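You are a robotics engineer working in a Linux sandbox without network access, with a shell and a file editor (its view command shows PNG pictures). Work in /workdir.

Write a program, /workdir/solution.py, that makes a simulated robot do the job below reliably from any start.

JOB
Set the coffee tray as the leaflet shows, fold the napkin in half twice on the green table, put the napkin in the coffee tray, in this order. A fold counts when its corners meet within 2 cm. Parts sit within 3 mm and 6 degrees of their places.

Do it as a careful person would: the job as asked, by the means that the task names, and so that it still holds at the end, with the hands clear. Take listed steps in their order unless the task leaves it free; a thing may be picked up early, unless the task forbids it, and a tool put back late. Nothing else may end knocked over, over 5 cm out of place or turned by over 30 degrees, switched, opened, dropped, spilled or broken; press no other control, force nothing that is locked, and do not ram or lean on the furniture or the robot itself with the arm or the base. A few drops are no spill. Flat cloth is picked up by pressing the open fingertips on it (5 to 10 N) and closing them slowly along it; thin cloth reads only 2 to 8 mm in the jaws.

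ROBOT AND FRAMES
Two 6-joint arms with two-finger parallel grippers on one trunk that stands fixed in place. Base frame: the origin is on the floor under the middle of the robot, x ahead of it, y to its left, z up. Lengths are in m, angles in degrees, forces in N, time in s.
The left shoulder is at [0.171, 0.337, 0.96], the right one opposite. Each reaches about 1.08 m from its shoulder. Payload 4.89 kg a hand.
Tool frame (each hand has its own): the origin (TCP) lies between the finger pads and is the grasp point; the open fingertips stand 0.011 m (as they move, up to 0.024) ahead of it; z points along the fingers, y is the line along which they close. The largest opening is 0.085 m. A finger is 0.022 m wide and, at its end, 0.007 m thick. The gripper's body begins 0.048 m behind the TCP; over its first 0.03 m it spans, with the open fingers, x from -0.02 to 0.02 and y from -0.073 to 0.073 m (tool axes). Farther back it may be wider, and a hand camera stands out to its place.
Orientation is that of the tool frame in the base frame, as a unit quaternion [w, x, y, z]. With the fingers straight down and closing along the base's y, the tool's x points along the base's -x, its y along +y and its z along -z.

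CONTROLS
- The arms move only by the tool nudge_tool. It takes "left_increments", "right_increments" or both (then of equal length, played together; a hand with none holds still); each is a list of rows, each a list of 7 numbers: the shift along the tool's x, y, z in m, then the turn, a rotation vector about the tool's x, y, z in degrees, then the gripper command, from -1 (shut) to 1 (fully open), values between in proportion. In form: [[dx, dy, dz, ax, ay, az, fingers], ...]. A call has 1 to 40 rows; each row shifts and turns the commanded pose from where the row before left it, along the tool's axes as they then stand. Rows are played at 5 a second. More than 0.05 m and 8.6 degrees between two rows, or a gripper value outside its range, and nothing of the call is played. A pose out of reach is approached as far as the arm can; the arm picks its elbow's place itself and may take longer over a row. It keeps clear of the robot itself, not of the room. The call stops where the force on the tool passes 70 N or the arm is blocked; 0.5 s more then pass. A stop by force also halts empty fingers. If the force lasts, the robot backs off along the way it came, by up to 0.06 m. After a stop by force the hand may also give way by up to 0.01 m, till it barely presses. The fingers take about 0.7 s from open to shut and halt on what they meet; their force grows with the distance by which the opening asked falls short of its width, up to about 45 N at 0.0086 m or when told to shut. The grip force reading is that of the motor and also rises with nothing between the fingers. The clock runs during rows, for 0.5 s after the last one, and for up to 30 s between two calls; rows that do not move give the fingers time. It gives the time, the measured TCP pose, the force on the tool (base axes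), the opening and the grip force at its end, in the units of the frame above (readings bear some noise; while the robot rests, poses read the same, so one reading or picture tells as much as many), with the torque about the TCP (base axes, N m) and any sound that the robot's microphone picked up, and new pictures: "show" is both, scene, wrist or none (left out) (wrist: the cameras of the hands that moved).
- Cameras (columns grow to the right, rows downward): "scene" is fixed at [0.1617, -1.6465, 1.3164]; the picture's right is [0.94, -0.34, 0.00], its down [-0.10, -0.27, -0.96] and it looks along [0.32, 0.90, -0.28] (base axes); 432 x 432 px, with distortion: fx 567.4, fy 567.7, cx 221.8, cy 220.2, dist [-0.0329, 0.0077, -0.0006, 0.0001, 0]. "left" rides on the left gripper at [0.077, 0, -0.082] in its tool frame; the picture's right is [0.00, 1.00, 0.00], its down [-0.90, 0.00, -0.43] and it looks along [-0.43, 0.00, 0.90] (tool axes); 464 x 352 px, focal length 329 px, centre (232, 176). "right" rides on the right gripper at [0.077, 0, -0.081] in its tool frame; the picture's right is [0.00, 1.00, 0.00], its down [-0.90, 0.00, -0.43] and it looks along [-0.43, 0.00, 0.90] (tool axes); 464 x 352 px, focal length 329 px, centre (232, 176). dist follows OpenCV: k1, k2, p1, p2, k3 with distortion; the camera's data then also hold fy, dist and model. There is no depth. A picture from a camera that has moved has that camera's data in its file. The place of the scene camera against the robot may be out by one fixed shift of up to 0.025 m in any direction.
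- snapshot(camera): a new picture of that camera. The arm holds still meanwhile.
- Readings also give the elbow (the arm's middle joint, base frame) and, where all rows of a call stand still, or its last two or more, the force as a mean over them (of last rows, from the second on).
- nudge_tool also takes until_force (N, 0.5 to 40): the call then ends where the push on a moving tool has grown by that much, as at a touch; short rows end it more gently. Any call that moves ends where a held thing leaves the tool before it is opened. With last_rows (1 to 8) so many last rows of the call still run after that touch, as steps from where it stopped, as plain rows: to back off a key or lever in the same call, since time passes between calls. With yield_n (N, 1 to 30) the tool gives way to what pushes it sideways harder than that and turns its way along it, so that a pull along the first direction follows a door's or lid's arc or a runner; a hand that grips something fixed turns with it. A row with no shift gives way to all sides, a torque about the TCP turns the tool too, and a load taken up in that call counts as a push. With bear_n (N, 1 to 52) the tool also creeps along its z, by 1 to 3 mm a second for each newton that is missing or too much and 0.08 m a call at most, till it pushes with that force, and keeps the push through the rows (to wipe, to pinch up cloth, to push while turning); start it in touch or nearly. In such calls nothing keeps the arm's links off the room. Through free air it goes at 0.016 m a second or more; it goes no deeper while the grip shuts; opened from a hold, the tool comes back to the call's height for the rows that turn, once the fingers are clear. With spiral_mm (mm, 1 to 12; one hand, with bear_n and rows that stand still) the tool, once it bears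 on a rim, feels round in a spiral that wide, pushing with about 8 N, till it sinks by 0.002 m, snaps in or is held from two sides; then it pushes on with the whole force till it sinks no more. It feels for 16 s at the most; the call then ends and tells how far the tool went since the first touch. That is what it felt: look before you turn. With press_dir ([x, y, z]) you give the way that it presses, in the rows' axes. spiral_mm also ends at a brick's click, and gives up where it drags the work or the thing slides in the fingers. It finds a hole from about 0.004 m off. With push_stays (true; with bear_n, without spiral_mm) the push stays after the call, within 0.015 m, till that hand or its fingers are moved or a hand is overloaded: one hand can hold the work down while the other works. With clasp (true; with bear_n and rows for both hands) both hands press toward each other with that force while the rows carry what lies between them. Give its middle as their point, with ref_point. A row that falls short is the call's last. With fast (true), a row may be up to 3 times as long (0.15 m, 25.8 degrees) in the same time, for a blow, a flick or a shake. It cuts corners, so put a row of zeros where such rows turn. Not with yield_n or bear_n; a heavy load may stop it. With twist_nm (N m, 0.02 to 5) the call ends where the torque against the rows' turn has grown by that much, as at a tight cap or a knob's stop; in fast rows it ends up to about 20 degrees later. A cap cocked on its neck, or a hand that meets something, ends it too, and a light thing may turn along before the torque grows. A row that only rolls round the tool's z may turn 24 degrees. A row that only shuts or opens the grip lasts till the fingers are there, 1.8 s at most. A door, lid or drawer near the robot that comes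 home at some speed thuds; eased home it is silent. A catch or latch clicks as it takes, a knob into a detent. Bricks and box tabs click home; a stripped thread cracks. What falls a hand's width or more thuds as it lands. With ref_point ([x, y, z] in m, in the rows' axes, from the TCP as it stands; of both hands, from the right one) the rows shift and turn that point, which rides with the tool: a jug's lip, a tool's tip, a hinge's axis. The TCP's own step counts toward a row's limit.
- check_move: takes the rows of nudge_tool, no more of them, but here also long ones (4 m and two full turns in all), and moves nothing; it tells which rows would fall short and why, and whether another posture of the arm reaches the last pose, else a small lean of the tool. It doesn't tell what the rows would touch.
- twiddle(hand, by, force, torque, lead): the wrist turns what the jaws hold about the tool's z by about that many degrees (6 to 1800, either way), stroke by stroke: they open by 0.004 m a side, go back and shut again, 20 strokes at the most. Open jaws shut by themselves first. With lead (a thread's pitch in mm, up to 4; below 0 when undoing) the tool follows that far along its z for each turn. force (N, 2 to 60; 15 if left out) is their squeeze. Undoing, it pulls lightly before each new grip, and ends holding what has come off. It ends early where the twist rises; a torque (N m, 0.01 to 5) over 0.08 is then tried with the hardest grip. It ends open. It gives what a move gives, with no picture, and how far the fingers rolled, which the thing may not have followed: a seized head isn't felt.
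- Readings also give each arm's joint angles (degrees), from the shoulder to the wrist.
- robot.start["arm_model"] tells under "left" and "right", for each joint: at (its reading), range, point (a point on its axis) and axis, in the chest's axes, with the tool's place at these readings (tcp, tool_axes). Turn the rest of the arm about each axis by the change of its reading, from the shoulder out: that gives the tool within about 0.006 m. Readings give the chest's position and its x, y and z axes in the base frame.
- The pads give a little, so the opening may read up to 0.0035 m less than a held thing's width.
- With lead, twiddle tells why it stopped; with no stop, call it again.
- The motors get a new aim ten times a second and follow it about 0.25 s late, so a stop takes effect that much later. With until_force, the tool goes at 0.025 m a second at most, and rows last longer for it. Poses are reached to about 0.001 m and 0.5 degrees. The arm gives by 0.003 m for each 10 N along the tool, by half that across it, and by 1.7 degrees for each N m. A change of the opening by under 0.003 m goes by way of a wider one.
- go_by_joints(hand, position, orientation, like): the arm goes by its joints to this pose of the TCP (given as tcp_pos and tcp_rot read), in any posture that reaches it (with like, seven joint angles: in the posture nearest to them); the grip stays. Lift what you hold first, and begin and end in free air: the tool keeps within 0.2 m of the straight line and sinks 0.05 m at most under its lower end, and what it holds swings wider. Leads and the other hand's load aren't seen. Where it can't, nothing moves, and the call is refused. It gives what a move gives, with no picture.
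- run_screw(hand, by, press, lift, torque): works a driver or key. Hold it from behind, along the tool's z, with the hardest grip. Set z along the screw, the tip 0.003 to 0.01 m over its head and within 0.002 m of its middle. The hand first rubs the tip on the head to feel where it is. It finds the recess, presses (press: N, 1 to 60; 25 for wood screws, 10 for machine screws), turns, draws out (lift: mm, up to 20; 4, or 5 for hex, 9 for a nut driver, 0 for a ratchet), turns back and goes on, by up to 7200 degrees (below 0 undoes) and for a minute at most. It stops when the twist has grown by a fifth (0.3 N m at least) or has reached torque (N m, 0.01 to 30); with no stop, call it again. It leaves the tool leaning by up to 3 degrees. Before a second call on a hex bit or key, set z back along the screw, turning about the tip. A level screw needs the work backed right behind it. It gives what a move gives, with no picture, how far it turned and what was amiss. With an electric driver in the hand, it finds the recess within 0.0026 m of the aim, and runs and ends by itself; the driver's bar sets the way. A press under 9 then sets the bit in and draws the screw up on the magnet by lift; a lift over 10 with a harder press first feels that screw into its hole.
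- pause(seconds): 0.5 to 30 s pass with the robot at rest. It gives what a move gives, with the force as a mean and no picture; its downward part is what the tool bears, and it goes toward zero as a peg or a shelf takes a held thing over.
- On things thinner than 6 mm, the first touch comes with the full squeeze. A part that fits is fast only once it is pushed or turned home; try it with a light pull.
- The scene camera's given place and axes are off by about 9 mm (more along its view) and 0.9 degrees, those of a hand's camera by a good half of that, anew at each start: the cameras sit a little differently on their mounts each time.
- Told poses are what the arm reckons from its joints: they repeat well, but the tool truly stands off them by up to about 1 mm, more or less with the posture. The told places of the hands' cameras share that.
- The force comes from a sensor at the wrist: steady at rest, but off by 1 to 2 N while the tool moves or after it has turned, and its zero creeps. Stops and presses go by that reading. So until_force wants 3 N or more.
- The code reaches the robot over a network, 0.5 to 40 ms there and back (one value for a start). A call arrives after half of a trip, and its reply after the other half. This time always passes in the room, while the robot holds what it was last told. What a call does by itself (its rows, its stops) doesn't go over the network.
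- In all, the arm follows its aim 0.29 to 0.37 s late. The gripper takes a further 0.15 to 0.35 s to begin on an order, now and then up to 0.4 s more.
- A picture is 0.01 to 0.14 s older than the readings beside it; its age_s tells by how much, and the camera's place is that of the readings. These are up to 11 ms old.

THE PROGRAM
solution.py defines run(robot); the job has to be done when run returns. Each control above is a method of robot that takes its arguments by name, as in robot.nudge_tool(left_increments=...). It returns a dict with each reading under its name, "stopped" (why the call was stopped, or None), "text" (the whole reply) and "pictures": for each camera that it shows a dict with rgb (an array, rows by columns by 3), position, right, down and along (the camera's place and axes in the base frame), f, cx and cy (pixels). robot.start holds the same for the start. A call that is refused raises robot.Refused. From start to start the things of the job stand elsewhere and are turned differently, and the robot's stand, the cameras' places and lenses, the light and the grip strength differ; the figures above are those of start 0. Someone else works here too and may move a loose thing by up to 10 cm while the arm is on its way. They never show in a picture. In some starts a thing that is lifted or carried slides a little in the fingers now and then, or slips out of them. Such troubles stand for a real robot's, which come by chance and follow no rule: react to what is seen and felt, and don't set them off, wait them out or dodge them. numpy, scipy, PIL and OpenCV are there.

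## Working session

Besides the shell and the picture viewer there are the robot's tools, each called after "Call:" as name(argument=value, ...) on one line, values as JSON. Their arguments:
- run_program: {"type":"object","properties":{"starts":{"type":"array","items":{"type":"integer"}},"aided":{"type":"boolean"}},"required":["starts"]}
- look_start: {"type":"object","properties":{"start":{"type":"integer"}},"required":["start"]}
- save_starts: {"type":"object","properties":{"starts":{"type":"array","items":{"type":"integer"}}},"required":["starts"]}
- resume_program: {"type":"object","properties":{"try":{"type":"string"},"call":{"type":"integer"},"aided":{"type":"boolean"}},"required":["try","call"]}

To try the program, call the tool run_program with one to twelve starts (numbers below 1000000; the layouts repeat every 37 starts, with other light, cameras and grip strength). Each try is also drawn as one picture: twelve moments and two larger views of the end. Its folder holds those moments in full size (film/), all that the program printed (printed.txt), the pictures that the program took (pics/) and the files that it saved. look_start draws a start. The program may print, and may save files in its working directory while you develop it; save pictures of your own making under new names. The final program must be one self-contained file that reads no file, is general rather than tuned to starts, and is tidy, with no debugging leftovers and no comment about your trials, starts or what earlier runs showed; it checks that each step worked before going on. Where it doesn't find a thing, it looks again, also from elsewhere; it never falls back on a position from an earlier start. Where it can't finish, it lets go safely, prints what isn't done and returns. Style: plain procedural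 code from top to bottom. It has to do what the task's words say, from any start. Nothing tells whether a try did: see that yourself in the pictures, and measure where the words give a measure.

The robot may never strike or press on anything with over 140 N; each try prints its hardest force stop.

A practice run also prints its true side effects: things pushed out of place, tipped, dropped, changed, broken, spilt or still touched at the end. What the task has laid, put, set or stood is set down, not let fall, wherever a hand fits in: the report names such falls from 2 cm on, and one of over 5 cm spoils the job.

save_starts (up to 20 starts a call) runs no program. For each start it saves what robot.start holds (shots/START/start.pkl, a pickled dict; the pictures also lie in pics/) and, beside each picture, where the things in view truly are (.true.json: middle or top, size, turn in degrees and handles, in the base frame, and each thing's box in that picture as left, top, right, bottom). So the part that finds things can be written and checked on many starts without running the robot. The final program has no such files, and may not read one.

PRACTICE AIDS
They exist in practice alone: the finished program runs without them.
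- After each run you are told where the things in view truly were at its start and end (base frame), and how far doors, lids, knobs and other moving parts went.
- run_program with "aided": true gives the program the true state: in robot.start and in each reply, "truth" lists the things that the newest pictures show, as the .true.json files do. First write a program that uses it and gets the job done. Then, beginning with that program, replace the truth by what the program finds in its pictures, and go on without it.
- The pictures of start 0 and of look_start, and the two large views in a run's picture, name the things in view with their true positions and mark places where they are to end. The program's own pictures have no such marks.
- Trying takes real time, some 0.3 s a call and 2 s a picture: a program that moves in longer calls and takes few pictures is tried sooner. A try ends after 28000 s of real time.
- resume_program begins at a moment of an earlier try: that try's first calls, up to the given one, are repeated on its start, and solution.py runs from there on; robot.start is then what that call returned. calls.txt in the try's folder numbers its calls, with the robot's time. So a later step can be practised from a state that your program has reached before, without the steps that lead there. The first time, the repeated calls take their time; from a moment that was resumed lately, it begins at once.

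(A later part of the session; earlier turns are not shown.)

```bash
cd /workdir && for s in 22 13 7 35 2 8 21 29; do echo == $s; grep -E "RES" runs/026_start$s/log.txt | grep -v -E "bear|pinch" | sed 1d | sed 's/, /,/g; s/RES //; s/File "solution.py",line//g' | cut -c1-260; done
```

```text
== 22
variant pre
before [[-1,153,8],[2,-150,9],[3,-154,9],[3,147,12]] 
hang [[-1,153,8],[-2,-150,8],[-1,-154,8],[6,147,12]] 
cloth #52 ([[83,147],[80,-159],[233,-153],[231,156]],[306,154,309,149]) true ([[227,154,1],[229,-148,1],[231,-153,2],[227,149,2]],307,0.759)
cloth #59 ([[5,88],[5,-59],[281,-69],[278,86]],[147,277,155,274]) true ([[-30,85,-9],[270,83,1],[275,85,2],[-26,85,-2]],305,0.759)
at edge [5.7,-1.7,0.0] -1.2
cloth #66 ([[5,88],[5,-59],[281,-69],[278,86]],[148,277,156,274]) true ([[-30,85,-9],[270,83,1],[275,85,2],[-26,85,-2]],305,0.759)
at edge [5.7,-1.7,0.0] -1.2
cloth #73 ([[5,88],[5,-59],[282,-69],[278,86]],[148,277,155,274]) true ([[-30,85,-9],[270,83,1],[275,85,2],[-26,85,-2]],305,0.759)
at edge [5.9,-1.7,0.0] -1.3
cloth #80 ([[5,88],[5,-59],[281,-69],[278,86]],[148,277,155,274]) true ([[-30,85,-9],[270,83,1],[275,85,2],[-26,85,-2]],305,0.759)
at edge [5.9,-1.5,0.0] -1.3
ERR RuntimeError("the folded napkin could not be slid to the table's edge") [' 1281,in run',' 1140,in second_fold',' 1113,in bring_to_edge']
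== 13
variant pre
before [[-17,150,10],[-31,-150,11],[-5,-169,33],[7,114,28]] 
hang [[-17,151,9],[-30,-149,9],[-8,-168,32],[11,115,29]] 
cloth #52 ([[5,198],[5,-110],[130,-113],[150,218]],[308,125,331,147]) true ([[148,214,1],[141,-89,1],[128,-115,1],[139,185,2]],330,0.76)
cloth #54 ([[4,198],[4,-108],[130,-113],[150,218]],[306,126,331,147]) true ([[148,214,1],[141,-89,1],[128,-115,1],[139,185,2]],330,0.76)
cloth #56 ([[4,198],[4,-107],[130,-112],[150,218]],[305,126,332,147]) true ([[148,214,1],[141,-89,1],[128,-115,1],[139,185,2]],330,0.76)
ERR RuntimeError('the first fold did not come out even') [' 1281,in run',' 1079,in first_fold']
== 7
variant pre
before [[-17,153,9],[-3,-149,8],[-3,-155,7],[17,147,13]] 
hang [[-3,153,8],[-4,-150,8],[-4,-155,8],[19,146,13]] 
cloth #52 ([[58,142],[53,-164],[208,-159],[205,152]],[306,155,311,148]) true ([[201,149,1],[204,-153,1],[206,-160,1],[203,143,2]],309,0.759)
cloth #59 ([[5,92],[5,-56],[279,-70],[279,87]],[147,275,157,274]) true ([[-29,87,-10],[270,82,1],[276,84,1],[-25,88,-3]],305,0.759)
at edge [4.9,-1.0,0.0] -2.0
clamp [0.0019,0.0027] [[-1.2,1.1,0.1],[-2.8,1.4,8.0]]
cloth #67 ([[110,85],[110,-46],[214,-71],[210,85]],[132,107,156,100]) true ([[29,86,163],[205,83,1],[208,86,2],[30,87,160]],241,0.903)
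apex held 0.025153332040196763 end 0.8035769445546856 aside -0.006743880553028325 pitch 15
cloth #74 ([[65,97],[74,-66],[219,-67],[218,88]],[164,145,155,153]) true ([[214,81,3],[204,84,1],[208,86,2],[215,80,2]],12,0.771)
cloth #81 ([[5,37],[5,-118],[122,-109],[133,34]],[155,117,143,128]) true ([[-18,38,1],[-19,29,-8],[-21,32,-8],[-17,38,0]],13,0.771)
at edge [4.9,-4.1,0.0] 1.6
clamp [0.0032] [[4.3,0.7,8.8]]
hang #89 [[-79,53,245],[-67,52,244],[-72,50,246],[-79,58,242]] 14 1.007 
laid #92 [[-78,-70,30],[-63,-80,22],[-71,-76,23],[-77,-66,25]] 20 0.776 
in tray #98 [[-78,-83,1],[-67,-82,1],[-72,-85,1],[-77,-80,1]] 11 0.773 
== 35
variant high
free [[-10,154,58],[-5,-149,57],[-5,-155,56],[18,147,63]] 
hang [[-8,154,18],[-2,-149,16],[-1,-154,16],[20,147,24]] 
cloth #54 ([[83,175],[76,-131],[231,-127],[229,185]],[306,155,311,146]) true ([[226,183,1],[229,-120,1],[231,-127,1],[228,176,2]],310,0.759)
cloth #61 ([[999,999],[999,999],[276,-69],[275,87]],[999,999,156,999]) true ([[-31,88,-11],[269,84,1],[276,85,1],[-26,89,-3]],307,0.759)
cloth #63 ([[4,91],[4,-55],[276,-69],[275,87]],[146,271,156,271]) true ([[-31,88,-11],[269,84,1],[276,85,1],[-26,89,-3]],307,0.759)
at edge [1.4,0.1,0.0] -1.9
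clamp [0.003,0.0033] [[-4.2,1.1,3.9],[-9.1,-2.0,0.7]]
cloth #71 ([[110,87],[110,-44],[217,-67],[208,89]],[131,109,157,98]) true ([[30,92,144],[205,85,1],[209,87,2],[30,84,159]],238,0.899)
apex held 0.02864122774996447 end 0.7487684963531445 aside -0.00212869496778291 pitch 15
cloth #78 ([[55,95],[70,-64],[216,-64],[208,89]],[160,146,153,153]) true ([[201,88,15],[205,85,1],[209,87,2],[209,84,3]],15,0.773)
cloth #85 ([[5,39],[5,-113],[112,-111],[130,36]],[152,107,148,126]) true ([[-28,32,4],[-18,37,-6],[-19,41,-6],[-18,40,-2]],16,0.77)
at edge [-1.2,-1.0,0.0] -0.3
clamp [0.0041] [[0.8,4.2,4.0]]
hang #93 [[-68,65,263],[-29,39,218],[-76,58,238],[-75,62,242]] 65 1.009 
laid #96 [[-67,-64,37],[-65,-74,1],[-75,-68,9],[-74,-68,19]] 37 0.783 
in tray #102 [[-71,-80,18],[-74,-65,1],[-75,-68,1],[-75,-69,3]] 23 0.77 
== 2
variant high
free [[0,156,56],[-8,-147,58],[-8,-153,58],[8,149,61]] 
hang [[-7,156,17],[-3,-147,17],[-2,-153,17],[6,149,21]] 
cloth #54 ([[58,190],[52,-116],[209,-113],[206,199]],[306,156,311,148]) true ([[202,199,1],[204,-103,1],[206,-110,1],[203,192,2]],309,0.759)
cloth #61 ([[5,136],[5,-12],[277,-23],[277,133]],[148,273,156,272]) true ([[-31,135,-14],[267,132,1],[274,133,1],[-27,135,-7]],305,0.759)
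at edge [2.8,-2.4,0.0] -1.4
clamp [0.0035,0.0026] [[-1.5,2.0,-4.9],[-4.3,-0.2,7.9]]
cloth #69 ([[110,135],[110,2],[212,-18],[206,136]],[133,104,154,96]) true ([[29,132,139],[199,134,1],[204,135,1],[29,132,161]],237,0.901)
apex held 0.02721037193473086 end 0.7974611369893355 aside 0.0004183982466559599 pitch 10
cloth #76 ([[63,146],[77,-14],[218,-19],[215,134]],[161,141,154,152]) true ([[202,132,19],[201,133,1],[205,135,2],[211,133,3]],18,0.784)
cloth #83 ([[5,77],[5,-76],[118,-75],[130,73]],[153,113,149,126]) true ([[-25,75,11],[-18,74,-11],[-19,79,-10],[-20,84,-3]],23,0.765)
at edge [1.6,-11.6,0.0] -0.8
clamp [0.0035] [[4.1,2.6,3.3]]
hang #91 [[-79,68,265],[-65,49,229],[-67,42,231],[-80,47,237]] 44 1.011 
laid #94 [[-71,-75,40],[-63,-78,3],[-72,-82,15],[-80,-74,15]] 38 0.786 
in tray #100 [[-71,-88,17],[-71,-77,1],[-70,-87,1],[-78,-78,2]] 19 0.777 
== 8
variant high2
free [[-5,154,58],[-7,-149,58],[-7,-154,57],[17,146,62]] 
hang [[4,154,33],[0,-149,33],[0,-154,33],[15,147,37]] 
cloth #54 ([[58,191],[53,-115],[207,-111],[206,200]],[306,155,311,148]) true ([[202,198,1],[204,-104,1],[206,-111,1],[202,191,2]],309,0.759)
cloth #61 ([[5,142],[5,-5],[278,-19],[278,136]],[147,274,155,274]) true ([[-30,138,-11],[269,133,1],[275,134,1],[-26,138,-4]],305,0.759)
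at edge [4.1,-0.2,0.0] -2.1
clamp [0.0029,0.0036] [[-12.5,5.7,5.9],[-0.1,3.0,4.5]]
cloth #69 ([[110,133],[110,3],[213,-24],[205,134]],[130,107,158,95]) true ([[32,131,135],[200,134,1],[204,136,2],[30,135,161]],236,0.901)
apex held 0.026049965812727782 end 0.7976451203248822 aside -0.007834631917677082 pitch 10
cloth #76 ([[64,144],[78,-21],[220,-20],[215,138]],[165,142,158,152]) true ([[201,125,20],[200,134,1],[204,137,2],[211,129,2]],22,0.772)
cloth #84 ([[5,82],[5,-71],[123,-68],[133,81]],[153,119,149,129]) true ([[-16,76,18],[-20,75,-10],[-22,79,-10],[-17,85,2]],29,0.764)
at edge [5.9,-8.2,0.0] 0.5
cloth #91 ([[5,87],[5,-64],[115,-63],[126,87]],[151,110,151,121]) true ([[-26,83,12],[-23,81,-14],[-25,85,-14],[-22,92,-3]],26,0.762)
at edge [-2.1,-2.5,0.0] 0.3
clamp [0.0051] [[2.4,-3.8,0.7]]
hang #99 [[-70,68,271],[-61,62,224],[-66,57,232],[-79,54,253]] 48 1.017 
laid #102 [[-61,-66,52],[-63,-68,0],[-64,-76,5],[-78,-77,28]] 52 0.798 
in tray #108 [[-75,-83,31],[-60,-65,0],[-66,-80,2],[-80,-85,17]] 39 0.784 
== 21
variant high2
free [[-1,155,58],[1,-147,56],[3,-151,57],[6,149,62]] 
hang [[1,156,33],[2,-146,31],[4,-151,31],[9,149,37]] 
cloth #54 ([[83,209],[79,-97],[235,-92],[230,218]],[306,155,310,148]) true ([[228,218,1],[231,-85,1],[232,-90,1],[227,212,2]],308,0.759)
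cloth #61 ([[999,999],[999,999],[278,-22],[277,135]],[999,999,156,999]) true ([[-30,137,-13],[270,133,1],[275,134,1],[-25,136,-6]],305,0.759)
cloth #63 ([[5,138],[5,-10],[278,-22],[277,135]],[147,274,156,272]) true ([[-30,137,-13],[270,133,1],[275,134,1],[-25,136,-6]],305,0.759)
at edge [3.4,-2.0,0.0] -1.6
clamp [0.0033,0.0033] [[-0.8,-4.5,1.9],[-3.6,-0.9,3.2]]
cloth #71 ([[110,136],[110,4],[210,-16],[205,138]],[132,102,154,95]) true ([[29,135,141],[200,135,1],[204,137,1],[29,132,163]],239,0.903)
apex held 0.0266385566949342 end 0.7465236965999624 aside 0.00025773391344352525 pitch 15
cloth #78 ([[63,148],[68,-13],[219,-17],[215,137]],[162,151,154,152]) true ([[203,134,19],[202,135,1],[206,136,2],[212,135,3]],18,0.767)
cloth #85 ([[5,80],[5,-73],[119,-71],[129,79]],[152,114,150,124]) true ([[-27,76,11],[-19,75,-11],[-20,79,-11],[-21,85,-4]],23,0.761)
at edge [1.4,-8.9,0.0] 0.3
clamp [0.004] [[3.6,-0.1,7.0]]
hang #93 [[-76,75,257],[-63,47,231],[-68,47,229],[-78,55,239]] 40 1.007 
laid #96 [[-75,-55,31],[-65,-80,5],[-70,-80,4],[-77,-76,9]] 37 0.777 
in tray #102 [[-76,-79,17],[-70,-83,1],[-74,-83,1],[-81,-79,2]] 18 0.763 
== 29
variant long
before [[6,153,7],[-1,-150,6],[6,-154,7],[11,146,11]] 
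cloth #51 ([[59,210],[53,-96],[207,-91],[205,219]],[306,155,310,147]) true ([[204,216,1],[205,-87,1],[207,-92,2],[203,210,2]],308,0.759)
cloth #58 ([[5,142],[5,-5],[281,-15],[279,141]],[147,277,156,274]) true ([[-29,138,-9],[272,136,1],[277,138,2],[-25,138,-3]],306,0.759)
at edge [5.8,0.8,0.0] -1.2
cloth #65 ([[5,139],[4,-9],[277,-13],[270,142]],[147,273,155,266]) true ([[-32,134,-21],[264,138,1],[269,140,2],[-27,133,-16]],302,0.759)
at edge [-0.3,-0.1,0.0] -0.0
clamp [0.0038,0.0026] [[-4.0,-0.8,-1.7],[0.6,-3.3,6.0]]
cloth #73 ([[110,140],[110,11],[209,-7],[199,144]],[130,101,152,90]) true ([[29,131,144],[195,142,1],[198,144,2],[28,128,168]],238,0.908)
apex held 0.030337798443714092 end 0.7873216600255581 aside 0.005928609962081832 pitch 15
cloth #80 ([[65,159],[64,-3],[210,-9],[217,144]],[162,146,153,153]) true ([[202,135,22],[198,141,1],[202,143,2],[212,135,3]],22,0.77)
cloth #87 ([[5,83],[5,-68],[127,-65],[131,86]],[151,122,151,126]) true ([[-17,77,22],[-21,73,-9],[-22,77,-8],[-17,86,2]],32,0.763)
at edge [6.3,-6.3,0.0] 1.0
cloth #94 ([[5,90],[5,-62],[119,-62],[125,90]],[152,114,152,120]) true ([[-26,85,15],[-23,79,-14],[-24,83,-14],[-21,93,-2]],30,0.761)
at edge [-0.5,-1.4,0.0] 0.2
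clamp [0.0083] [[1.9,-0.7,0.7]]
hang #102 [[-64,71,275],[-59,66,234],[-60,49,240],[-73,49,262]] 42 1.021 
laid #105 [[-69,-61,46],[-59,-65,7],[-60,-82,13],[-73,-81,35]] 40 0.792 
in tray #111 [[-81,-81,25],[-62,-82,1],[-62,-89,7],[-79,-87,16]] 31 0.788 
```

```bash
cd /workdir; ls; ls src dev; wc -l src/*.py; cat src/a_core.py
```

```text
dev
pics
runs
shots
solution.py
src
start0
dev:
build.py
cal.py
crop.py
dbg.py
ds.pkl
ids.txt
lib0.py
lib1.py
lib2.py
lib3.py
m.png
m2.png
meas.py
mont.py
mounts020.pkl
off.py
pd.pkl
pv.py
r19.pkl
sheet.py
sheet0.png
sheet1.png
sheet2.png
show.sh
src_v1
t1.py
t10.py
t11.py
t12.py
t13.py
t14.py
t15.py
t16.py
t17.py
t18.py
t19.py
t2.py
t20.py
t21.py
t22.py
t3.py
t4.py
t5.py
t6.py
t7.py
t8.py
t9.py
u.py
x_cloth.py
x_drop.py
x_slip.py

src:
a_core.py
b_vision.py
c_survey.py
d_parts.py
e_cloth.py
z_main.py
  237 src/a_core.py
  296 src/b_vision.py
  105 src/c_survey.py
  295 src/d_parts.py
  272 src/e_cloth.py
   13 src/z_main.py
 1218 total
"""Set the coffee tray, fold the napkin twice and lay it in the tray.

Lengths are in metres and angles in degrees, in the robot's base frame.
"""
import cv2
import numpy as np
from scipy.optimize import least_squares
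from scipy.spatial.transform import Rotation

EX, EY, EZ = np.eye(3)
RING = np.array([(np.cos(angle), np.sin(angle), 0) for angle in np.radians(np.arange(0, 360, 5))])
SIDE = {"left": 1, "right": -1}
OTHER = {"left": "right", "right": "left"}
OPEN = 0.085
REACH = 0.80
CAMERA_PLACE = np.array([0.077, 0.0, -0.082])
CAMERA_ALONG = np.array([-0.43, 0.0, 0.903])

TABLE_Z = 0.74
CLOTH_Z = 0.7412
TRAY_FLOOR_Z = 0.746
TRAY_TOP_Z = 0.758
TRAVEL_Z = 0.89

# The tray in its own frame.
TRAY_HALF = np.array([0.138, 0.143])
RECESS = np.array([0.031, -0.031])
RECESS_HALF = np.array([0.098, 0.103])
POCKET_RADIUS = 0.025

# The leaflet's steps: the part, its place in the tray and the height of its foot there.
LEAFLET = [
    ("sugar pot", (0.075, 0.108), TRAY_FLOOR_Z),
    ("lid", (0.075, 0.108), TRAY_FLOOR_Z + 0.039),
    ("carafe", (-0.015, 0.108), TRAY_FLOOR_Z),
    ("beaker", (-0.103, 0.0947), TRAY_FLOOR_Z),
    ("beaker", (-0.103, 0.0), TRAY_FLOOR_Z),
    ("beaker", (-0.103, -0.0947), TRAY_FLOOR_Z),
]

# Each part: its colour, its height and the radius of its top; the width and height of the hold, and how far
# the fingertips reach past it; the opening at which the fingertips bear on its top.
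PARTS = {
    "sugar pot": dict(colour="clay", height=0.0455, mouth=0.024, width=0.048, hold=0.034, past=0.012, press=0.036),
    "lid": dict(colour="clay", height=0.030, mouth=0.008, width=0.017, hold=0.024, past=0.006, press=0.0),
    "carafe": dict(colour="blue", height=0.0855, mouth=0.0175, width=0.048, hold=0.037, past=0.010, press=0.022),
    "beaker": dict(colour="white", height=0.0555, mouth=0.024, width=0.048, hold=0.038, past=0.015, press=0.036),
}
PART_RADIUS = 0.0245
CLEAR = 0.62

NAPKIN = 0.303
STRIP_LENGTH = 0.304
OVERHANG = 0.029

state = {}


# ---------------------------------------------------------------- geometry

def norm(vector, axis=None):
    return np.linalg.norm(vector, axis=axis)


def turn(axis, degrees):
    return Rotation.from_rotvec(np.radians(degrees) * np.asarray(axis, float)).as_matrix()


def heading(vector):
    return np.degrees(np.arctan2(vector[1], vector[0]))


def direction(degrees):
    return turn(EZ, degrees)[:, 0]


def at_height(point, z):
    return np.array([point[0], point[1], z])


def downward(yaw=0.0, tilt=0.0):
    """Fingers down, leaning toward the heading `yaw`; the camera sits behind them."""
    return turn(EZ, yaw) @ turn(EY, 180 - tilt)


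def tip_lead(opening):
    """How far the fingertips stand ahead of the TCP."""
    return float(np.interp(opening, [0.02, 0.04, 0.06, OPEN], [0.024, 0.0222, 0.0187, 0.011]))


def tips_at(point, rotation, width):
    """The TCP's place when the lowest edge of the fingertips is at this point."""
    return point - rotation[:, 2] * tip_lead(width) + 0.011 * rotation[:, 0] * np.clip(20 * rotation[2, 0], -1, 1)


def stretch(hand, position, rotation):
    """The span from shoulder to wrist that a pose asks of the arm."""
    wrist = position - 0.242 * rotation[:, 2] - [0.06, 0.42 * SIDE[hand], 0.96]
    angle = np.arctan2(wrist[1], wrist[0]) + SIDE[hand] * np.arcsin(0.134 / max(np.hypot(*wrist[:2]), 0.135))
    outward = np.array([np.cos(angle), np.sin(angle), 0])
    link = np.cross(rotation[:, 2], np.cross(EZ, outward))
    joint = wrist - 0.1 * link / norm(link)
    return np.hypot(joint @ outward, joint[2])


def from_shoulder(hand, point):
    return heading(np.asarray(point)[:2] - [0.06, 0.42 * SIDE[hand]])


def in_tray(place, z, tray=None):
    x, y, yaw = state["tray"] if tray is None else tray
    return np.array([x, y, 0]) + turn(EZ, yaw) @ at_height(place, z)


def outside(points, middle, yaw, half):
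    """How far points lie outside a turned rectangle; below zero inside it."""
    return (abs((points[..., :2] - middle[:2]) @ turn(EZ, yaw)[:2, :2]) - half).max(-1)


def off_tray(points):
    return outside(points, state["tray"], state["tray"][2], TRAY_HALF)


def on_ground(points):
    """The feet of parts that would stand at these points: on the table, on the tray or in the next place to fill."""
    in_recess = outside(points, in_tray(RECESS, 0), state["tray"][2], RECESS_HALF) < -0.015
    z = np.where(in_recess, TRAY_FLOOR_Z, np.where(off_tray(points) < 0, TRAY_TOP_Z, TABLE_Z))
    for _, place, level in LEAFLET[len(state["placed"]):][:1]:
        z = np.where(norm((points - in_tray(place, 0))[..., :2], -1) < 0.006, level, z)
    return np.concatenate([points[..., :2], z[..., None]], -1)


# ------------------------------------------------------------------ motion

def pose(hand):
    return state["pose"][hand]


def opening(hand):
    return state["reply"][hand + "_gripper_width"]


def take_reply(reply, asked):
    """Keep the newest readings and an estimate of each hand's commanded pose."""
    state["reply"] = reply
    for hand in SIDE:
        position = np.array(reply[hand + "_tcp_pos"], float)
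        rotation = Rotation.from_quat(np.roll(reply[hand + "_tcp_rot"], -1)).as_matrix()
        if hand in asked and not reply["stopped"]:
            shift = position - asked[hand][0]
            twist = Rotation.from_matrix(asked[hand][1].T @ rotation).as_rotvec()
            if norm(shift) < 0.0015 and norm(twist) < 0.012:
                position = asked[hand][0] + 0.35 * shift
                rotation = asked[hand][1] @ Rotation.from_rotvec(0.35 * twist).as_matrix()
        state["pose"][hand] = position, rotation


def play(paths, **options):
    """Run each hand through its list of (position, rotation, opening); tell why it stopped, if it did."""
    length = len(next(iter(paths.values())))
    for first in range(0, length, 38):
        rows, asked = {}, {}
        for hand, path in paths.items():
            position, rotation = pose(hand)
            rows[hand + "_increments"] = []
            for goal, aim, width in path[first:first + 38]:
                rows[hand + "_increments"].append([
                    *(rotation.T @ (goal - position)).tolist(),
                    *Rotation.from_matrix(rotation.T @ aim).as_rotvec(degrees=True).tolist(),
                    float(np.clip(2 * width / OPEN - 1, -1, 1))])
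                position, rotation = goal, aim
            asked[hand] = position, rotation
            state["grip"][hand] = width
        take_reply(state["robot"].nudge_tool(**rows, **options), asked)
        dbg_call(asked, options)  #DBG
        if state["reply"]["stopped"]:
            return state["reply"]["stopped"]
        if not options and any(norm(pose(hand)[0] - asked[hand][0]) > 0.015 for hand in paths):
            return "out of reach"
    return None


def line(start, end, count):
    """`count` even steps from one (position, rotation, opening) to another."""
    twist = Rotation.from_matrix(start[1].T @ end[1]).as_rotvec()
    return [(start[0] + (end[0] - start[0]) * t, start[1] @ Rotation.from_rotvec(twist * t).as_matrix(),
             start[2] + (end[2] - start[2]) * t) for t in np.arange(1, count + 1) / count]


def route(stops, step=0.04, swing=7.5, rows=1, hold=0):
    """Paths for the hands through their lists of stops; None keeps what the stop before had."""
    paths = {hand: [] for hand in stops}
    last = {hand: (*pose(hand), state["grip"][hand]) for hand in stops}
    for goals in zip(*stops.values()):
        goals = {hand: tuple(old if new is None else np.asarray(new, float) for old, new in zip(last[hand], goal))
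                 for hand, goal in zip(stops, goals)}
        count = rows
        for hand, goal in goals.items():
            angle = np.degrees(Rotation.from_matrix(last[hand][1].T @ goal[1]).magnitude())
            count = max(count, int(np.ceil(max(norm(goal[0] - last[hand][0]) / step, angle / swing))))
        for hand in stops:
            paths[hand] += line(last[hand], goals[hand], count)
        last = goals
    return {hand: path + path[-1:] * hold for hand, path in paths.items()}


def try_move(stops, step=0.04, swing=7.5, rows=1, hold=0, **options):
    return play(route(stops, step, swing, rows, hold), **options)


def move(stops, **options):
    stopped = try_move(stops, **options)
    if stopped:
        raise RuntimeError("a move was cut short: " + stopped)


def yaw_of(rotation):
    return heading(-rotation[:, 0] + rotation[:, 2] * abs(rotation[2, 0]))


def way_to(hand, position, rotation, width=None):
    """Stops that lead up over the things on the table, across and down, turning the wrist through its middle."""
    start, now = pose(hand)
    first, last = (at_height(point, max(TRAVEL_Z, point[2])) for point in (start, position))
    stops = [(first, None, None)] if start[2] < TRAVEL_Z - 0.002 else []
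    if abs(yaw_of(now) - yaw_of(rotation)) > 150:
        stops.append(((first + last) / 2, downward((yaw_of(now) + yaw_of(rotation)) / 2, 10), width))
    stops.append((last, rotation, width))
    if position[2] < TRAVEL_Z - 0.002:
        stops.append((position, None, None))
    return stops


def park(hand):
    position = np.array([0.5, 0.62 * SIDE[hand], 1.0])
    if norm(pose(hand)[0] - position) > 0.02:
        move({hand: way_to(hand, position, downward(), OPEN)}, step=0.048, swing=8.4)
```

```bash
cd /workdir; cat src/e_cloth.py; cat src/z_main.py
```

```text
# -------------------------------------------------------------- the napkin

def cloth_corners(views, middle, from_x=0.0):
    """Corners of the cloth that lies about a place, beyond `from_x`: near left, near right, far right, far left.

    A corner that is hidden or out of view is NaN.
    """
    plan = grid(middle, 0.25, CLOTH_Z, 0.001)
    mask = cloth_mask(views, plan) & (plan[..., 0] > max(from_x, state["edge"] + 0.004))
    if mask.sum() < 3000:
        return None
    contours = cv2.findContours(mask.astype(np.uint8), cv2.RETR_EXTERNAL, cv2.CHAIN_APPROX_NONE)[0]
    columns, rows = max(contours, key=len)[:, 0].T
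    rim = plan[rows, columns, :2]
    middle, yaw, sides = box_around(rim)
    axes = turn(EZ, yaw)[:2, :2]
    corners = []
    for signs in np.array([(-1, 1), (-1, -1), (1, -1), (1, 1)]):
        inward = sides / 2 - (rim - middle) @ axes * signs
        inward = inward[(inward < np.minimum(0.08, sides / 2 + 0.01)).all(1)]
        if not len(inward):
            return None
        tip = inward[inward.sum(1).argmin()]
        lines = []
        for k in (0, 1):
            side = inward[inward[:, 1 - k] - tip[1 - k] > abs(inward[:, k] - tip[k]) + 0.004]
            lines.append(np.polyfit(side[:, 1 - k], side[:, k], 1) if len(side) > 15 else (0, tip[k]))
        meeting = np.linalg.solve([[1, -lines[0][0]], [-lines[1][0], 1]], [lines[0][1], lines[1][1]])
        corner = at_height(middle + axes @ ((sides / 2 - meeting) * signs), CLOTH_Z)
        corners.append(corner if mosaic(views, "red", corner + 0.006 * RING[None])[1].min() > 0.5 else corner * np.nan)
    return np.array(corners)


def cloth_sides(corners):
    """Lengths of the near, right, far and left sides."""
    return norm(corners - np.roll(corners, -1, 0), 1)


def look_at_cloth(middle, distance, wanted):
    """The cloth's corners, looked for again from farther off and from aside until `wanted` agrees with them."""
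    hand = "right" if middle[1] < 0.1 else "left"
    park(OTHER[hand])
    views = []
    for farther, yaw in ((0, 0), (0.1, 0), (0, 40)):
        views.append(look_at(hand, at_height(middle, CLOTH_Z) + 0.02 * EX, distance + farther, -SIDE[hand] * yaw, -20))
        corners = cloth_corners(views, middle)
        dbg_cloth(corners)  #DBG
        if corners is not None and not np.isnan(corners).any() and wanted(corners):
            return corners
        box = napkin_box(views)
        middle = middle if box is None else box[0]
    return None


def work_cloth(stops, holding=True, **options):
    """Move while touching or holding the cloth; its shifting may stop a call, which then goes on."""
    paths = route(stops, **options)
    for _ in range(6):
        stopped = play(paths)
        if holding and min(opening(hand) for hand in paths) < 0.0007:
            raise RuntimeError("the napkin slipped from the fingers")
        if not stopped:
            return
        if "held thing" not in stopped:
            break
        hand, (position, rotation) = next((hand, pose(hand)) for hand in paths)
        reached = np.argmin([norm(goal - position) + 0.05 * norm(aim - rotation) for goal, aim, _ in paths[hand]])
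        paths = {hand: path[reached + 1:] or path[-1:] for hand, path in paths.items()}
    raise RuntimeError("a move with the napkin was cut short: " + stopped)


def shifted(hands, shift, width=None):
    return {hand: [(pose(hand)[0] + shift, None, width)] for hand in hands}


def release(hands, width, away):
    work_cloth(shifted(hands, 0, width), False, rows=2, hold=2)
    work_cloth(shifted(hands, away), False, step=0.01)
    work_cloth(shifted(hands, EZ * 0.09), False)


def within_reach(hand, point, yaw, width, tilts):
    """The first of these leans at which the fingertips reach a point, there and at travelling height."""
    for tilt in tilts:
        rotation = downward(yaw, tilt)
        if all(stretch(hand, tips_at(at_height(point, z), rotation, width), rotation) < REACH for z in (TABLE_Z, TRAVEL_Z)):
            break
    return rotation


def pinch_up(spots):
    """Press the open fingertips on flat cloth and close them slowly along it; tell whether both hands hold it."""
    move({hand: [(tips_at(at_height(point, 0.745), rotation, 0.06), None, None)] for hand, (point, rotation) in spots.items()},
         step=0.02, hold=1)
    try_move(shifted(spots, 0), rows=5, bear_n=6)
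    for _ in range(4):
        state["grip"].update({hand: min(0.06, opening(hand)) for hand in spots})
        rows = max(1, round(max(state["grip"].values()) / 0.005))
        if not try_move(shifted(spots, 0, 0), rows=rows, hold=1, bear_n=6):
            break
    try_move(shifted(spots, EZ * 0.0025, 0), hold=3)
    try_move(shifted(spots, EZ * 0.012, 0), step=0.003, hold=1)
    dbg("RES pinch", [opening(hand) for hand in spots])  #DBG
    return all(opening(hand) > 0.001 for hand in spots)


def first_fold():
    """Pinch the middle of both side edges, lift the napkin till its halves hang together and lay it toward the robot."""
    middle = at_height(state["napkin"][0], CLOTH_Z)
    for _ in range(4):
        corners = look_at_cloth(middle, 0.48, lambda found: abs(cloth_sides(found) - NAPKIN).max() < 0.025)
        if corners is None:
            raise RuntimeError("the napkin does not lie spread out")
        middle, ends = corners.mean(0), {"left": corners[[0, 3]].mean(0), "right": corners[[1, 2]].mean(0)}
        yaw = heading(ends["left"] - ends["right"])
        spots = {}
        for hand, end in ends.items():
            point = end - SIDE[hand] * 0.015 * direction(yaw)
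            spots[hand] = point, within_reach(hand, point, yaw - 90 + SIDE[hand] * 90, 0.06, (0, -7, -14, -21))
        for hand in sorted(spots, key=lambda hand: norm(pose(hand)[0] - middle)):
            point, rotation = spots[hand]
            move({hand: way_to(hand, tips_at(at_height(point, 0.81), rotation, 0.06), rotation, 0.06)}, hold=1)
        if pinch_up(spots):
            break
        move(shifted(spots, 0, 0.06), rows=4)
        move(shifted(spots, EZ * 0.12))
    else:
        raise RuntimeError("the napkin could not be pinched up")
    work_cloth({hand: [(tips_at(at_height(point, 0.88), rotation, 0), None, 0)]
                for hand, (point, rotation) in spots.items()}, step=0.02, hold=1)

    crease = np.array([min(state["edge"] + 0.1, 0.7), max(middle[1], state["tray"][1] + TRAY_HALF[1] + 0.18), 0.752])
    half = norm(spots["left"][0] - spots["right"][0]) / 2

    def laid(hand, share):
        rotation = turn(EY, -25 * share) @ downward(SIDE[hand] * 90)
        return tips_at(crease + EY * SIDE[hand] * half + (1 - share) * np.array([0.17, 0, 0.128]), rotation, 0), rotation, 0

    dbg_fold1(laid, crease)  #DBG
    release(SIDE, 0.025, np.array([-0.025, 0, 0.05]))
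    strip = look_at_cloth(crease + EX * NAPKIN / 4, 0.36,
                          lambda found: abs(cloth_sides(found) - [NAPKIN, NAPKIN / 2] * 2).max() < 0.025)
    if strip is None:
        raise RuntimeError("the first fold did not come out even")
    return strip


def slide_cloth(start, end, yaw, turned):
    """Bear on the cloth with the open fingertips and slide it over the table, turning it as it goes."""
    rotations = [downward(yaw), downward(yaw + turned)]
    hand = min(SIDE, key=lambda hand: max(stretch(hand, at_height(point, 0.76), rotations[0]) for point in (start, end))
               + 0.05 * SIDE[hand])
    park(OTHER[hand])
    move({hand: way_to(hand, tips_at(at_height(start, 0.8), rotations[0], 0.08), rotations[0], 0.08)}, hold=1)
    work_cloth({hand: [(tips_at(at_height(start, 0.748), rotations[0], 0.08), None, None)]}, False, step=0.02, hold=1)
    try_move(shifted([hand], 0), rows=8, bear_n=6)
    dbg("RES bear", pose(hand)[0], state["reply"][hand + "_ft_force"])  #DBG
    work_cloth({hand: [(at_height(end, pose(hand)[0][2]), rotations[1], None)]}, False, step=0.01, swing=5, hold=2)
    work_cloth(shifted([hand], EZ * 0.06), False, step=0.02)


def bring_to_edge(corners, length, y):
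    """Give the folded cloth a quarter turn to the left and slide it till its near end juts over the table's edge."""
    goal = np.array([state["edge"] - OVERHANG + length / 2, y, CLOTH_Z])
    middle, yaw = corners.mean(0), heading(corners[0] + corners[3] - corners[1] - corners[2]) - 90
    slide_cloth(middle, goal, yaw - (0 if length > NAPKIN * 0.75 else 45), 90 - yaw)
    for _ in range(4):
        corners = look_at_cloth(goal + EX * 0.02, 0.36, lambda found: abs(cloth_sides(found)[2] - NAPKIN / 2) < 0.03)
        if corners is None:
            break
        far = corners[2:].mean(0)
        yaw = heading(corners[2] + corners[3] - corners[0] - corners[1])
        middle = far - direction(yaw) * length / 2
        dbg("RES at edge", _mm(middle - goal), round(yaw, 1))  #DBG
        if abs(middle[0] - goal[0]) < 0.005 and abs(middle[1] - y) < 0.015 and abs(yaw) < (3 if length > 0.2 else 6):
            return corners
        slide_cloth(middle, goal, yaw + 90 * (length > 0.2), -yaw)
    raise RuntimeError("the folded napkin could not be slid to the table's edge")


def clamp_at_edge(jaws):
    """Close the jaws flat on cloth that juts over the table's edge; `jaws` holds each hand's y and rotation."""
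    def before(back, z):
        return {hand: [(np.array([state["edge"] - back, y, z]) - rotation[:, 2] * tip_lead(0), rotation, OPEN)]
                for hand, (y, rotation) in jaws.items()}

    for hand, ((position, rotation, _),) in before(0.06, 0.86).items():
        move({hand: way_to(hand, position, rotation, OPEN)})
    move(before(0.06, 0.744), step=0.025)
    move(before(0, 0.744), step=0.015, hold=1)
    try_move(shifted(jaws, 0, 0), rows=8, hold=3)
    dbg("RES clamp", [opening(hand) for hand in jaws], [state["reply"][hand + "_ft_force"] for hand in jaws])  #DBG
    if min(opening(hand) for hand in jaws) < 0.001:
        raise RuntimeError("the napkin's edge was missed")


def jaw(hand, pitch):
    """Jaws that close across the strip's end, splayed outward so that both hands fit side by side."""
    return turn(EY, pitch) @ turn(EX, -SIDE[hand] * 16) @ downward(-SIDE[hand] * 90)


def second_fold(strip):
    """Turn the strip to point away from the robot, take its near end in both hands and lay it on the far end."""
    y = max(state["tray"][1] + TRAY_HALF[1] + 0.2, -0.02)
    corners = bring_to_edge(strip, NAPKIN, y)
    edge = state["edge"]
    held = edge - (corners[2:, 0].mean() - STRIP_LENGTH)
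    ys = {"left": corners[0, 1] - 0.022, "right": corners[0, 1] - 0.128}
    clamp_at_edge({hand: (ys[hand], jaw(hand, -58)) for hand in SIDE})

    def tips(hand, x, z, pitch, aside=0.0):
        rotation = jaw(hand, pitch)
        return np.array([x, ys[hand] + aside, z]) - rotation[:, 2] * tip_lead(0), rotation, 0

    radius, apex = NAPKIN / 2 - held, edge + 0.03
    work_cloth({hand: [tips(hand, edge - 0.005, 0.77, -55), tips(hand, apex - 0.045, TABLE_Z + 0.9 * radius, -25),
                       tips(hand, apex, TABLE_Z + radius + 0.012, -5)] for hand in SIDE}, step=0.012, swing=5, hold=2)
    far = cloth_corners([look(hand) for hand in SIDE], np.array([apex + 0.1, y]), apex + 0.08)
    dbg_cloth(far)  #DBG
    if far is None or np.isnan(far[3]).any():
        raise RuntimeError("the strip's far end was not seen")
    end, aside = far[3, 0] - 0.007 - held, far[3, 1] - corners[0, 1]
    pitch = next((pitch for pitch in (15, 10, 5, 0)
                  if all(stretch(hand, *tips(hand, end + 0.03, 0.79, pitch, aside)[:2]) < REACH for hand in SIDE)), -5)
    dbg("RES apex", "held", held, "end", end, "aside", aside, "pitch", pitch)  #DBG
    arc = []
    for share in np.arange(1, 13) / 12:
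        ahead, up = np.sin(share * np.pi / 2), np.cos(share * np.pi / 2)
        bulge = 0.7 + 0.3 / (ahead + up)
        arc.append((apex + (end - apex) * bulge * ahead, 0.757 + (radius - 0.005) * bulge * up,
                    -5 + (pitch + 5) * share, aside * share))
    work_cloth({hand: [tips(hand, *stop) for stop in arc] for hand in SIDE}, hold=2)
    release(SIDE, 0.018, np.array([0.024, 0, 0.032]))
    square = look_at_cloth(np.array([end + held - NAPKIN / 4, y]), 0.32,
                           lambda found: abs(cloth_sides(found) - NAPKIN / 2).max() < 0.025)
    if square is None:
        raise RuntimeError("the second fold did not come out even")
    return square


def lay_in_tray(square):
    """Take the folded napkin by its open side, let it hang and lay it into the tray's recess."""
    corners = bring_to_edge(square, NAPKIN / 2, state["tray"][1] + TRAY_HALF[1] + 0.15)
    free = corners[2:, 0].mean() - state["edge"]
    aside = 0.022
    rotation = downward(0, 55) @ turn(EZ, 90)
    park("left")
    clamp_at_edge({"right": (corners[:2, 1].mean() + aside, rotation)})
    start = pose("right")[0]
    quarter = np.radians(np.linspace(5, 90, 16))
    work_cloth({"right": [(start + [0.7 * free * (1 - np.cos(angle)), 0, (free + 0.02) * np.sin(angle)], None, 0)
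                          for angle in quarter]})
    work_cloth(shifted(["right"], EZ * 0.1), step=0.025, hold=2)

    rotation = turn(EZ, 90 + state["tray"][2]) @ rotation
    end = RECESS + [-aside, NAPKIN / 4 - free - 0.01]

    def tips(before, z):
        return in_tray(end + [0, before], z) - rotation[:, 2] * tip_lead(0), rotation, 0

    work_cloth({"right": [tips(0.13, 0.985)]}, step=0.025, swing=5, hold=3)
    dbg_truth("hang")  #DBG
    work_cloth({"right": [tips(0.13, TRAY_FLOOR_Z + free + 0.008)]}, step=0.02, hold=2)
    work_cloth({"right": [tips(0.13 * (1 - np.sin(angle)), 0.756 + free * np.cos(angle)) for angle in quarter]}, hold=1)
    dbg_truth("laid")  #DBG
    upward = rotation[:, 1] * np.sign(rotation[2, 1])
    work_cloth(shifted(["right"], upward * 0.008, 0.02), False, rows=3)
    release(["right"], 0.02, -rotation[:, 2] * 0.05)
    look_at_tray()
    dbg_truth("in tray")  #DBG


def run(robot):
    state.update(robot=robot, pose={}, green={}, loose=[], placed=[], grip={hand: OPEN for hand in SIDE},
                 mount={hand: np.zeros(6) for hand in SIDE})
    take_reply(robot.start, {})
    dbg_begin(robot)  #DBG
    try:
        survey_table()
        set_tray()
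    except (RuntimeError, robot.Refused) as trouble:
        print("Not done:", trouble)
        dbg("RES ERR", trouble)  #DBG
```

```bash
cd /workdir; cat dev/x_cloth.py; cat dev/dbg.py; cat dev/build.py
```

```text
def run(robot):
    state.update(robot=robot, pose={}, green={}, loose=[], placed=[], grip={hand: OPEN for hand in SIDE}, mount={hand: np.zeros(6) for hand in SIDE})
    take_reply(robot.start, {}); dbg_begin(robot)
    try:
        survey_table()
        lay_in_tray(second_fold(first_fold()))
    except Exception as e:
        import traceback; dbg('RES ERR',repr(e),[l.strip() for l in traceback.format_exc().splitlines() if 'File' in l])
def dbg_fold1(laid,crease):
    v={22:'pre',13:'pre',35:'high',2:'high',7:'pre',8:'high2',21:'high2',29:'long'}[start_id()]; dbg('RES variant',v)
    def off(h,dx,dz,sh=0): p,R,w=laid(h,sh); return p+[dx,0,dz],R,w
    o=at_height(crease+[.17,0,0],.74)
    if v=='pre':
        work_cloth({h:[off(h,-.08,0)] for h in SIDE},step=.02,swing=5,hold=2); dbg_rel('before',o-[.08,0,0])
        work_cloth({h:[off(h,0,0)] for h in SIDE},step=.02,swing=5,hold=4); dbg_rel('hang',o)
    if v in('high','high2'):
        work_cloth(shifted(SIDE,EZ*.05),step=.02)
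        work_cloth({h:[off(h,.02,.05)] for h in SIDE},step=.02,swing=5,hold=4); dbg_rel('free',o+[.02,0,0])
        work_cloth({h:[off(h,.02,.01 if v=='high' else .025)] for h in SIDE},step=.012,hold=2); dbg_rel('hang',o+[.02,0,0])
    if v=='long':
        work_cloth({h:[off(h,.03,0)] for h in SIDE},step=.02,swing=5,hold=2); dbg_rel('before',o+[.03,0,0])
    work_cloth({hand: [laid(hand, share) for share in np.arange(0, 19) / 18] for hand in SIDE}, step=.012, hold=1)


# ---- development aids
import pickle as _pk, time as _time
np.set_printoptions(precision=4,suppress=True,linewidth=220)
_LOG=open('log.txt','w'); D={'n':0,'truth':[],'views':{}}
_KIND={'coffee beaker':'beaker','sugar pot':'sugar pot','sugar pot lid':'lid','milk carafe':'carafe'}
def dbg(*a): print(*a,file=_LOG,flush=True)
def dbg_begin(robot): D['truth']=robot.start.get('truth',[]); D['aided']='truth' in robot.start; _remember()
def _remember():
    for t in D['truth']:
        if t['name']=='napkin': D['nap']=np.array(t['own_corners']); D['top']=t['top_z']; D['nap_n']=D['n']
        if t['name']=='coffee tray' and 'centre' in t: D['tray']=t
def dbg_call(asked,options):
    D['n']+=1; r=state['reply']
    for h in asked: dbg('  #%d %.1f'%(D['n'],r['time']),h,asked[h][0],'->',r[h+'_tcp_pos'],r[h+'_ft_force'],r[h+'_gripper_width'],r[h+'_grasp_force'],options or '')
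    if r['stopped']: dbg('  stopped',r['stopped'][:110])
def dbg_picture(hand,reply):
    D['n']+=1; D['truth']=reply.get('truth',[]); _remember()
    D['views'][D['n']]=dict(hand=hand,pose=pose(hand),width=opening(hand),mount=state['mount'][hand].copy(),truth=D['truth'],
        state={k:_pk.loads(_pk.dumps(state[k])) for k in ('tray','edge','napkin','loose','placed') if k in state})
    _pk.dump(D['views'],open('views.pkl','wb')); dbg('  #%d picture'%D['n'],hand)
def _near(p,kind=None):
    c=[t for t in D['truth'] if t['name'] in _KIND and kind in(None,_KIND[t['name']])]
    return min(c,key=lambda t:norm(np.array(t['centre'])-p)) if c else None
def _mm(v): return np.round(np.asarray(v)*1000,1).tolist()
def dbg_parts(parts):
    dbg('RES parts',[(p['kind'],p['foot'][:2].round(3).tolist()) for p in parts])
def dbg_found(hand,part,fit,plan):
    t=_near(part['foot'],part['kind']); D['kind']=part['kind']
    dbg('RES found',hand,part['kind'],part['foot'][:2],'fit %.2f'%fit,'plan',np.round(plan,3),'err',t and _mm((part['foot']-t['centre'])[:2]))
def dbg_held(hand,tag,goal=None,new=True):
    if not D['aided']: return
    if new: look(hand)
    p,R=pose(hand); t=_near(p,D['kind'])
    dbg('RES   ',tag,'#%d'%D['n'],'w',opening(hand),t and (_mm(R.T@(t['centre']-p)),t['tilt']),'' if goal is None or not t else _mm((t['centre']-goal)[:2]))
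def dbg_seated(view,kind,foot):
    t=_near(foot,kind); dbg('RES end',kind,t and (t['centre'],t['tilt'],t['foot_top_z']),D.get('tray',{}).get('centre'),D.get('tray',{}).get('yaw'))

def _spread(c): return round(norm(c[:,None]-c[None],2).max()*1000)
def dbg_cloth(c):
    fresh=D.get('nap_n',-9)>=D['n']-1; o=np.array([state['edge'],0,.74])
    dbg('RES cloth #%d'%D['n'],None if c is None else (_i((c-o)[:,:2]),_i(cloth_sides(c))),
        'true',(((D['nap']-o)*1000).round().astype(int).tolist(),_spread(D['nap']),D['top']) if fresh else None)
def dbg_truth(tag):
    if not D['aided']: return
    if tag!='in tray':
        r=state['robot'].snapshot(camera='scene'); D['n']+=1; D['truth']=r.get('truth',[]); _remember()
    dbg('RES',tag,'#%d'%D['n'],((D['nap']-in_tray(RECESS,.746))*1000).round().astype(int).tolist(),_spread(D['nap']),D['top'],'' if D['nap_n']==D['n'] else 'stale')
def _i(a): return np.nan_to_num(np.asarray(a)*1000,nan=999).round().astype(int).tolist()
def dbg_rel(tag,o):
    r=state['robot'].snapshot(camera='scene'); D['n']+=1; D['truth']=r.get('truth',[]); _remember()
    dbg('RES',tag,_i(D['nap']-o),'' if D['nap_n']==D['n'] else 'stale')
IDS={(0.5523, -0.246): 0, (0.6572, -0.385): 1, (0.6265, -0.2343): 2, (0.6815, -0.3575): 3, (0.6448, -0.2356): 4, (0.6336, -0.2666): 5, (0.542, -0.1447): 6, (0.6158, -0.2359): 7, (0.5828, -0.1663): 8, (0.5876, -0.194): 9, (0.6609, -0.2656): 10, (0.6454, -0.1944): 11, (0.6752, -0.2921): 12, (0.645, -0.2354): 13, (0.5842, -0.2042): 14, (0.5387, -0.1545): 15, (0.588, -0.332): 16, (0.5441, -0.133): 17, (0.5315, -0.1784): 18, (0.5646, -0.2626): 19, (0.5353, -0.1655): 20, (0.5381, -0.1537): 21, (0.6937, -0.31): 22, (0.63, -0.2148): 23, (0.5972, -0.2542): 24, (0.6322, -0.3187): 25, (0.6168, -0.294): 26, (0.537, -0.1611): 27, (0.531,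 -0.1809): 28, (0.5317, -0.1767): 29, (0.5322, -0.1769): 30, (0.5543, -0.0863): 31, (0.6037, -0.2195): 32, (0.652, -0.1646): 33, (0.6828, -0.2748): 34, (0.6146, -0.1618): 35, (0.6028, -0.176): 36}
def start_id(): 
    p=np.array(state['robot'].start['right_tcp_pos'][:2]); return IDS[min(IDS,key=lambda k:norm(np.array(k)-p))]
import sys,glob,re
# build.py [dbg] [extra files]: writes solution.py
dbg='dbg' in sys.argv[1:]
src=''.join(open(f).read() for f in sorted(glob.glob('/workdir/src/*.py')))
if dbg:
    src+=open('/workdir/dev/dbg.py').read()
    for f in sys.argv[2:]: src+='\n'+open(f).read()
else: src=''.join(l for l in src.splitlines(True) if '#DBG' not in l)
open('/workdir/solution.py','w').write(src); compile(src,'solution.py','exec'); print(len(src.splitlines()),'lines')
```

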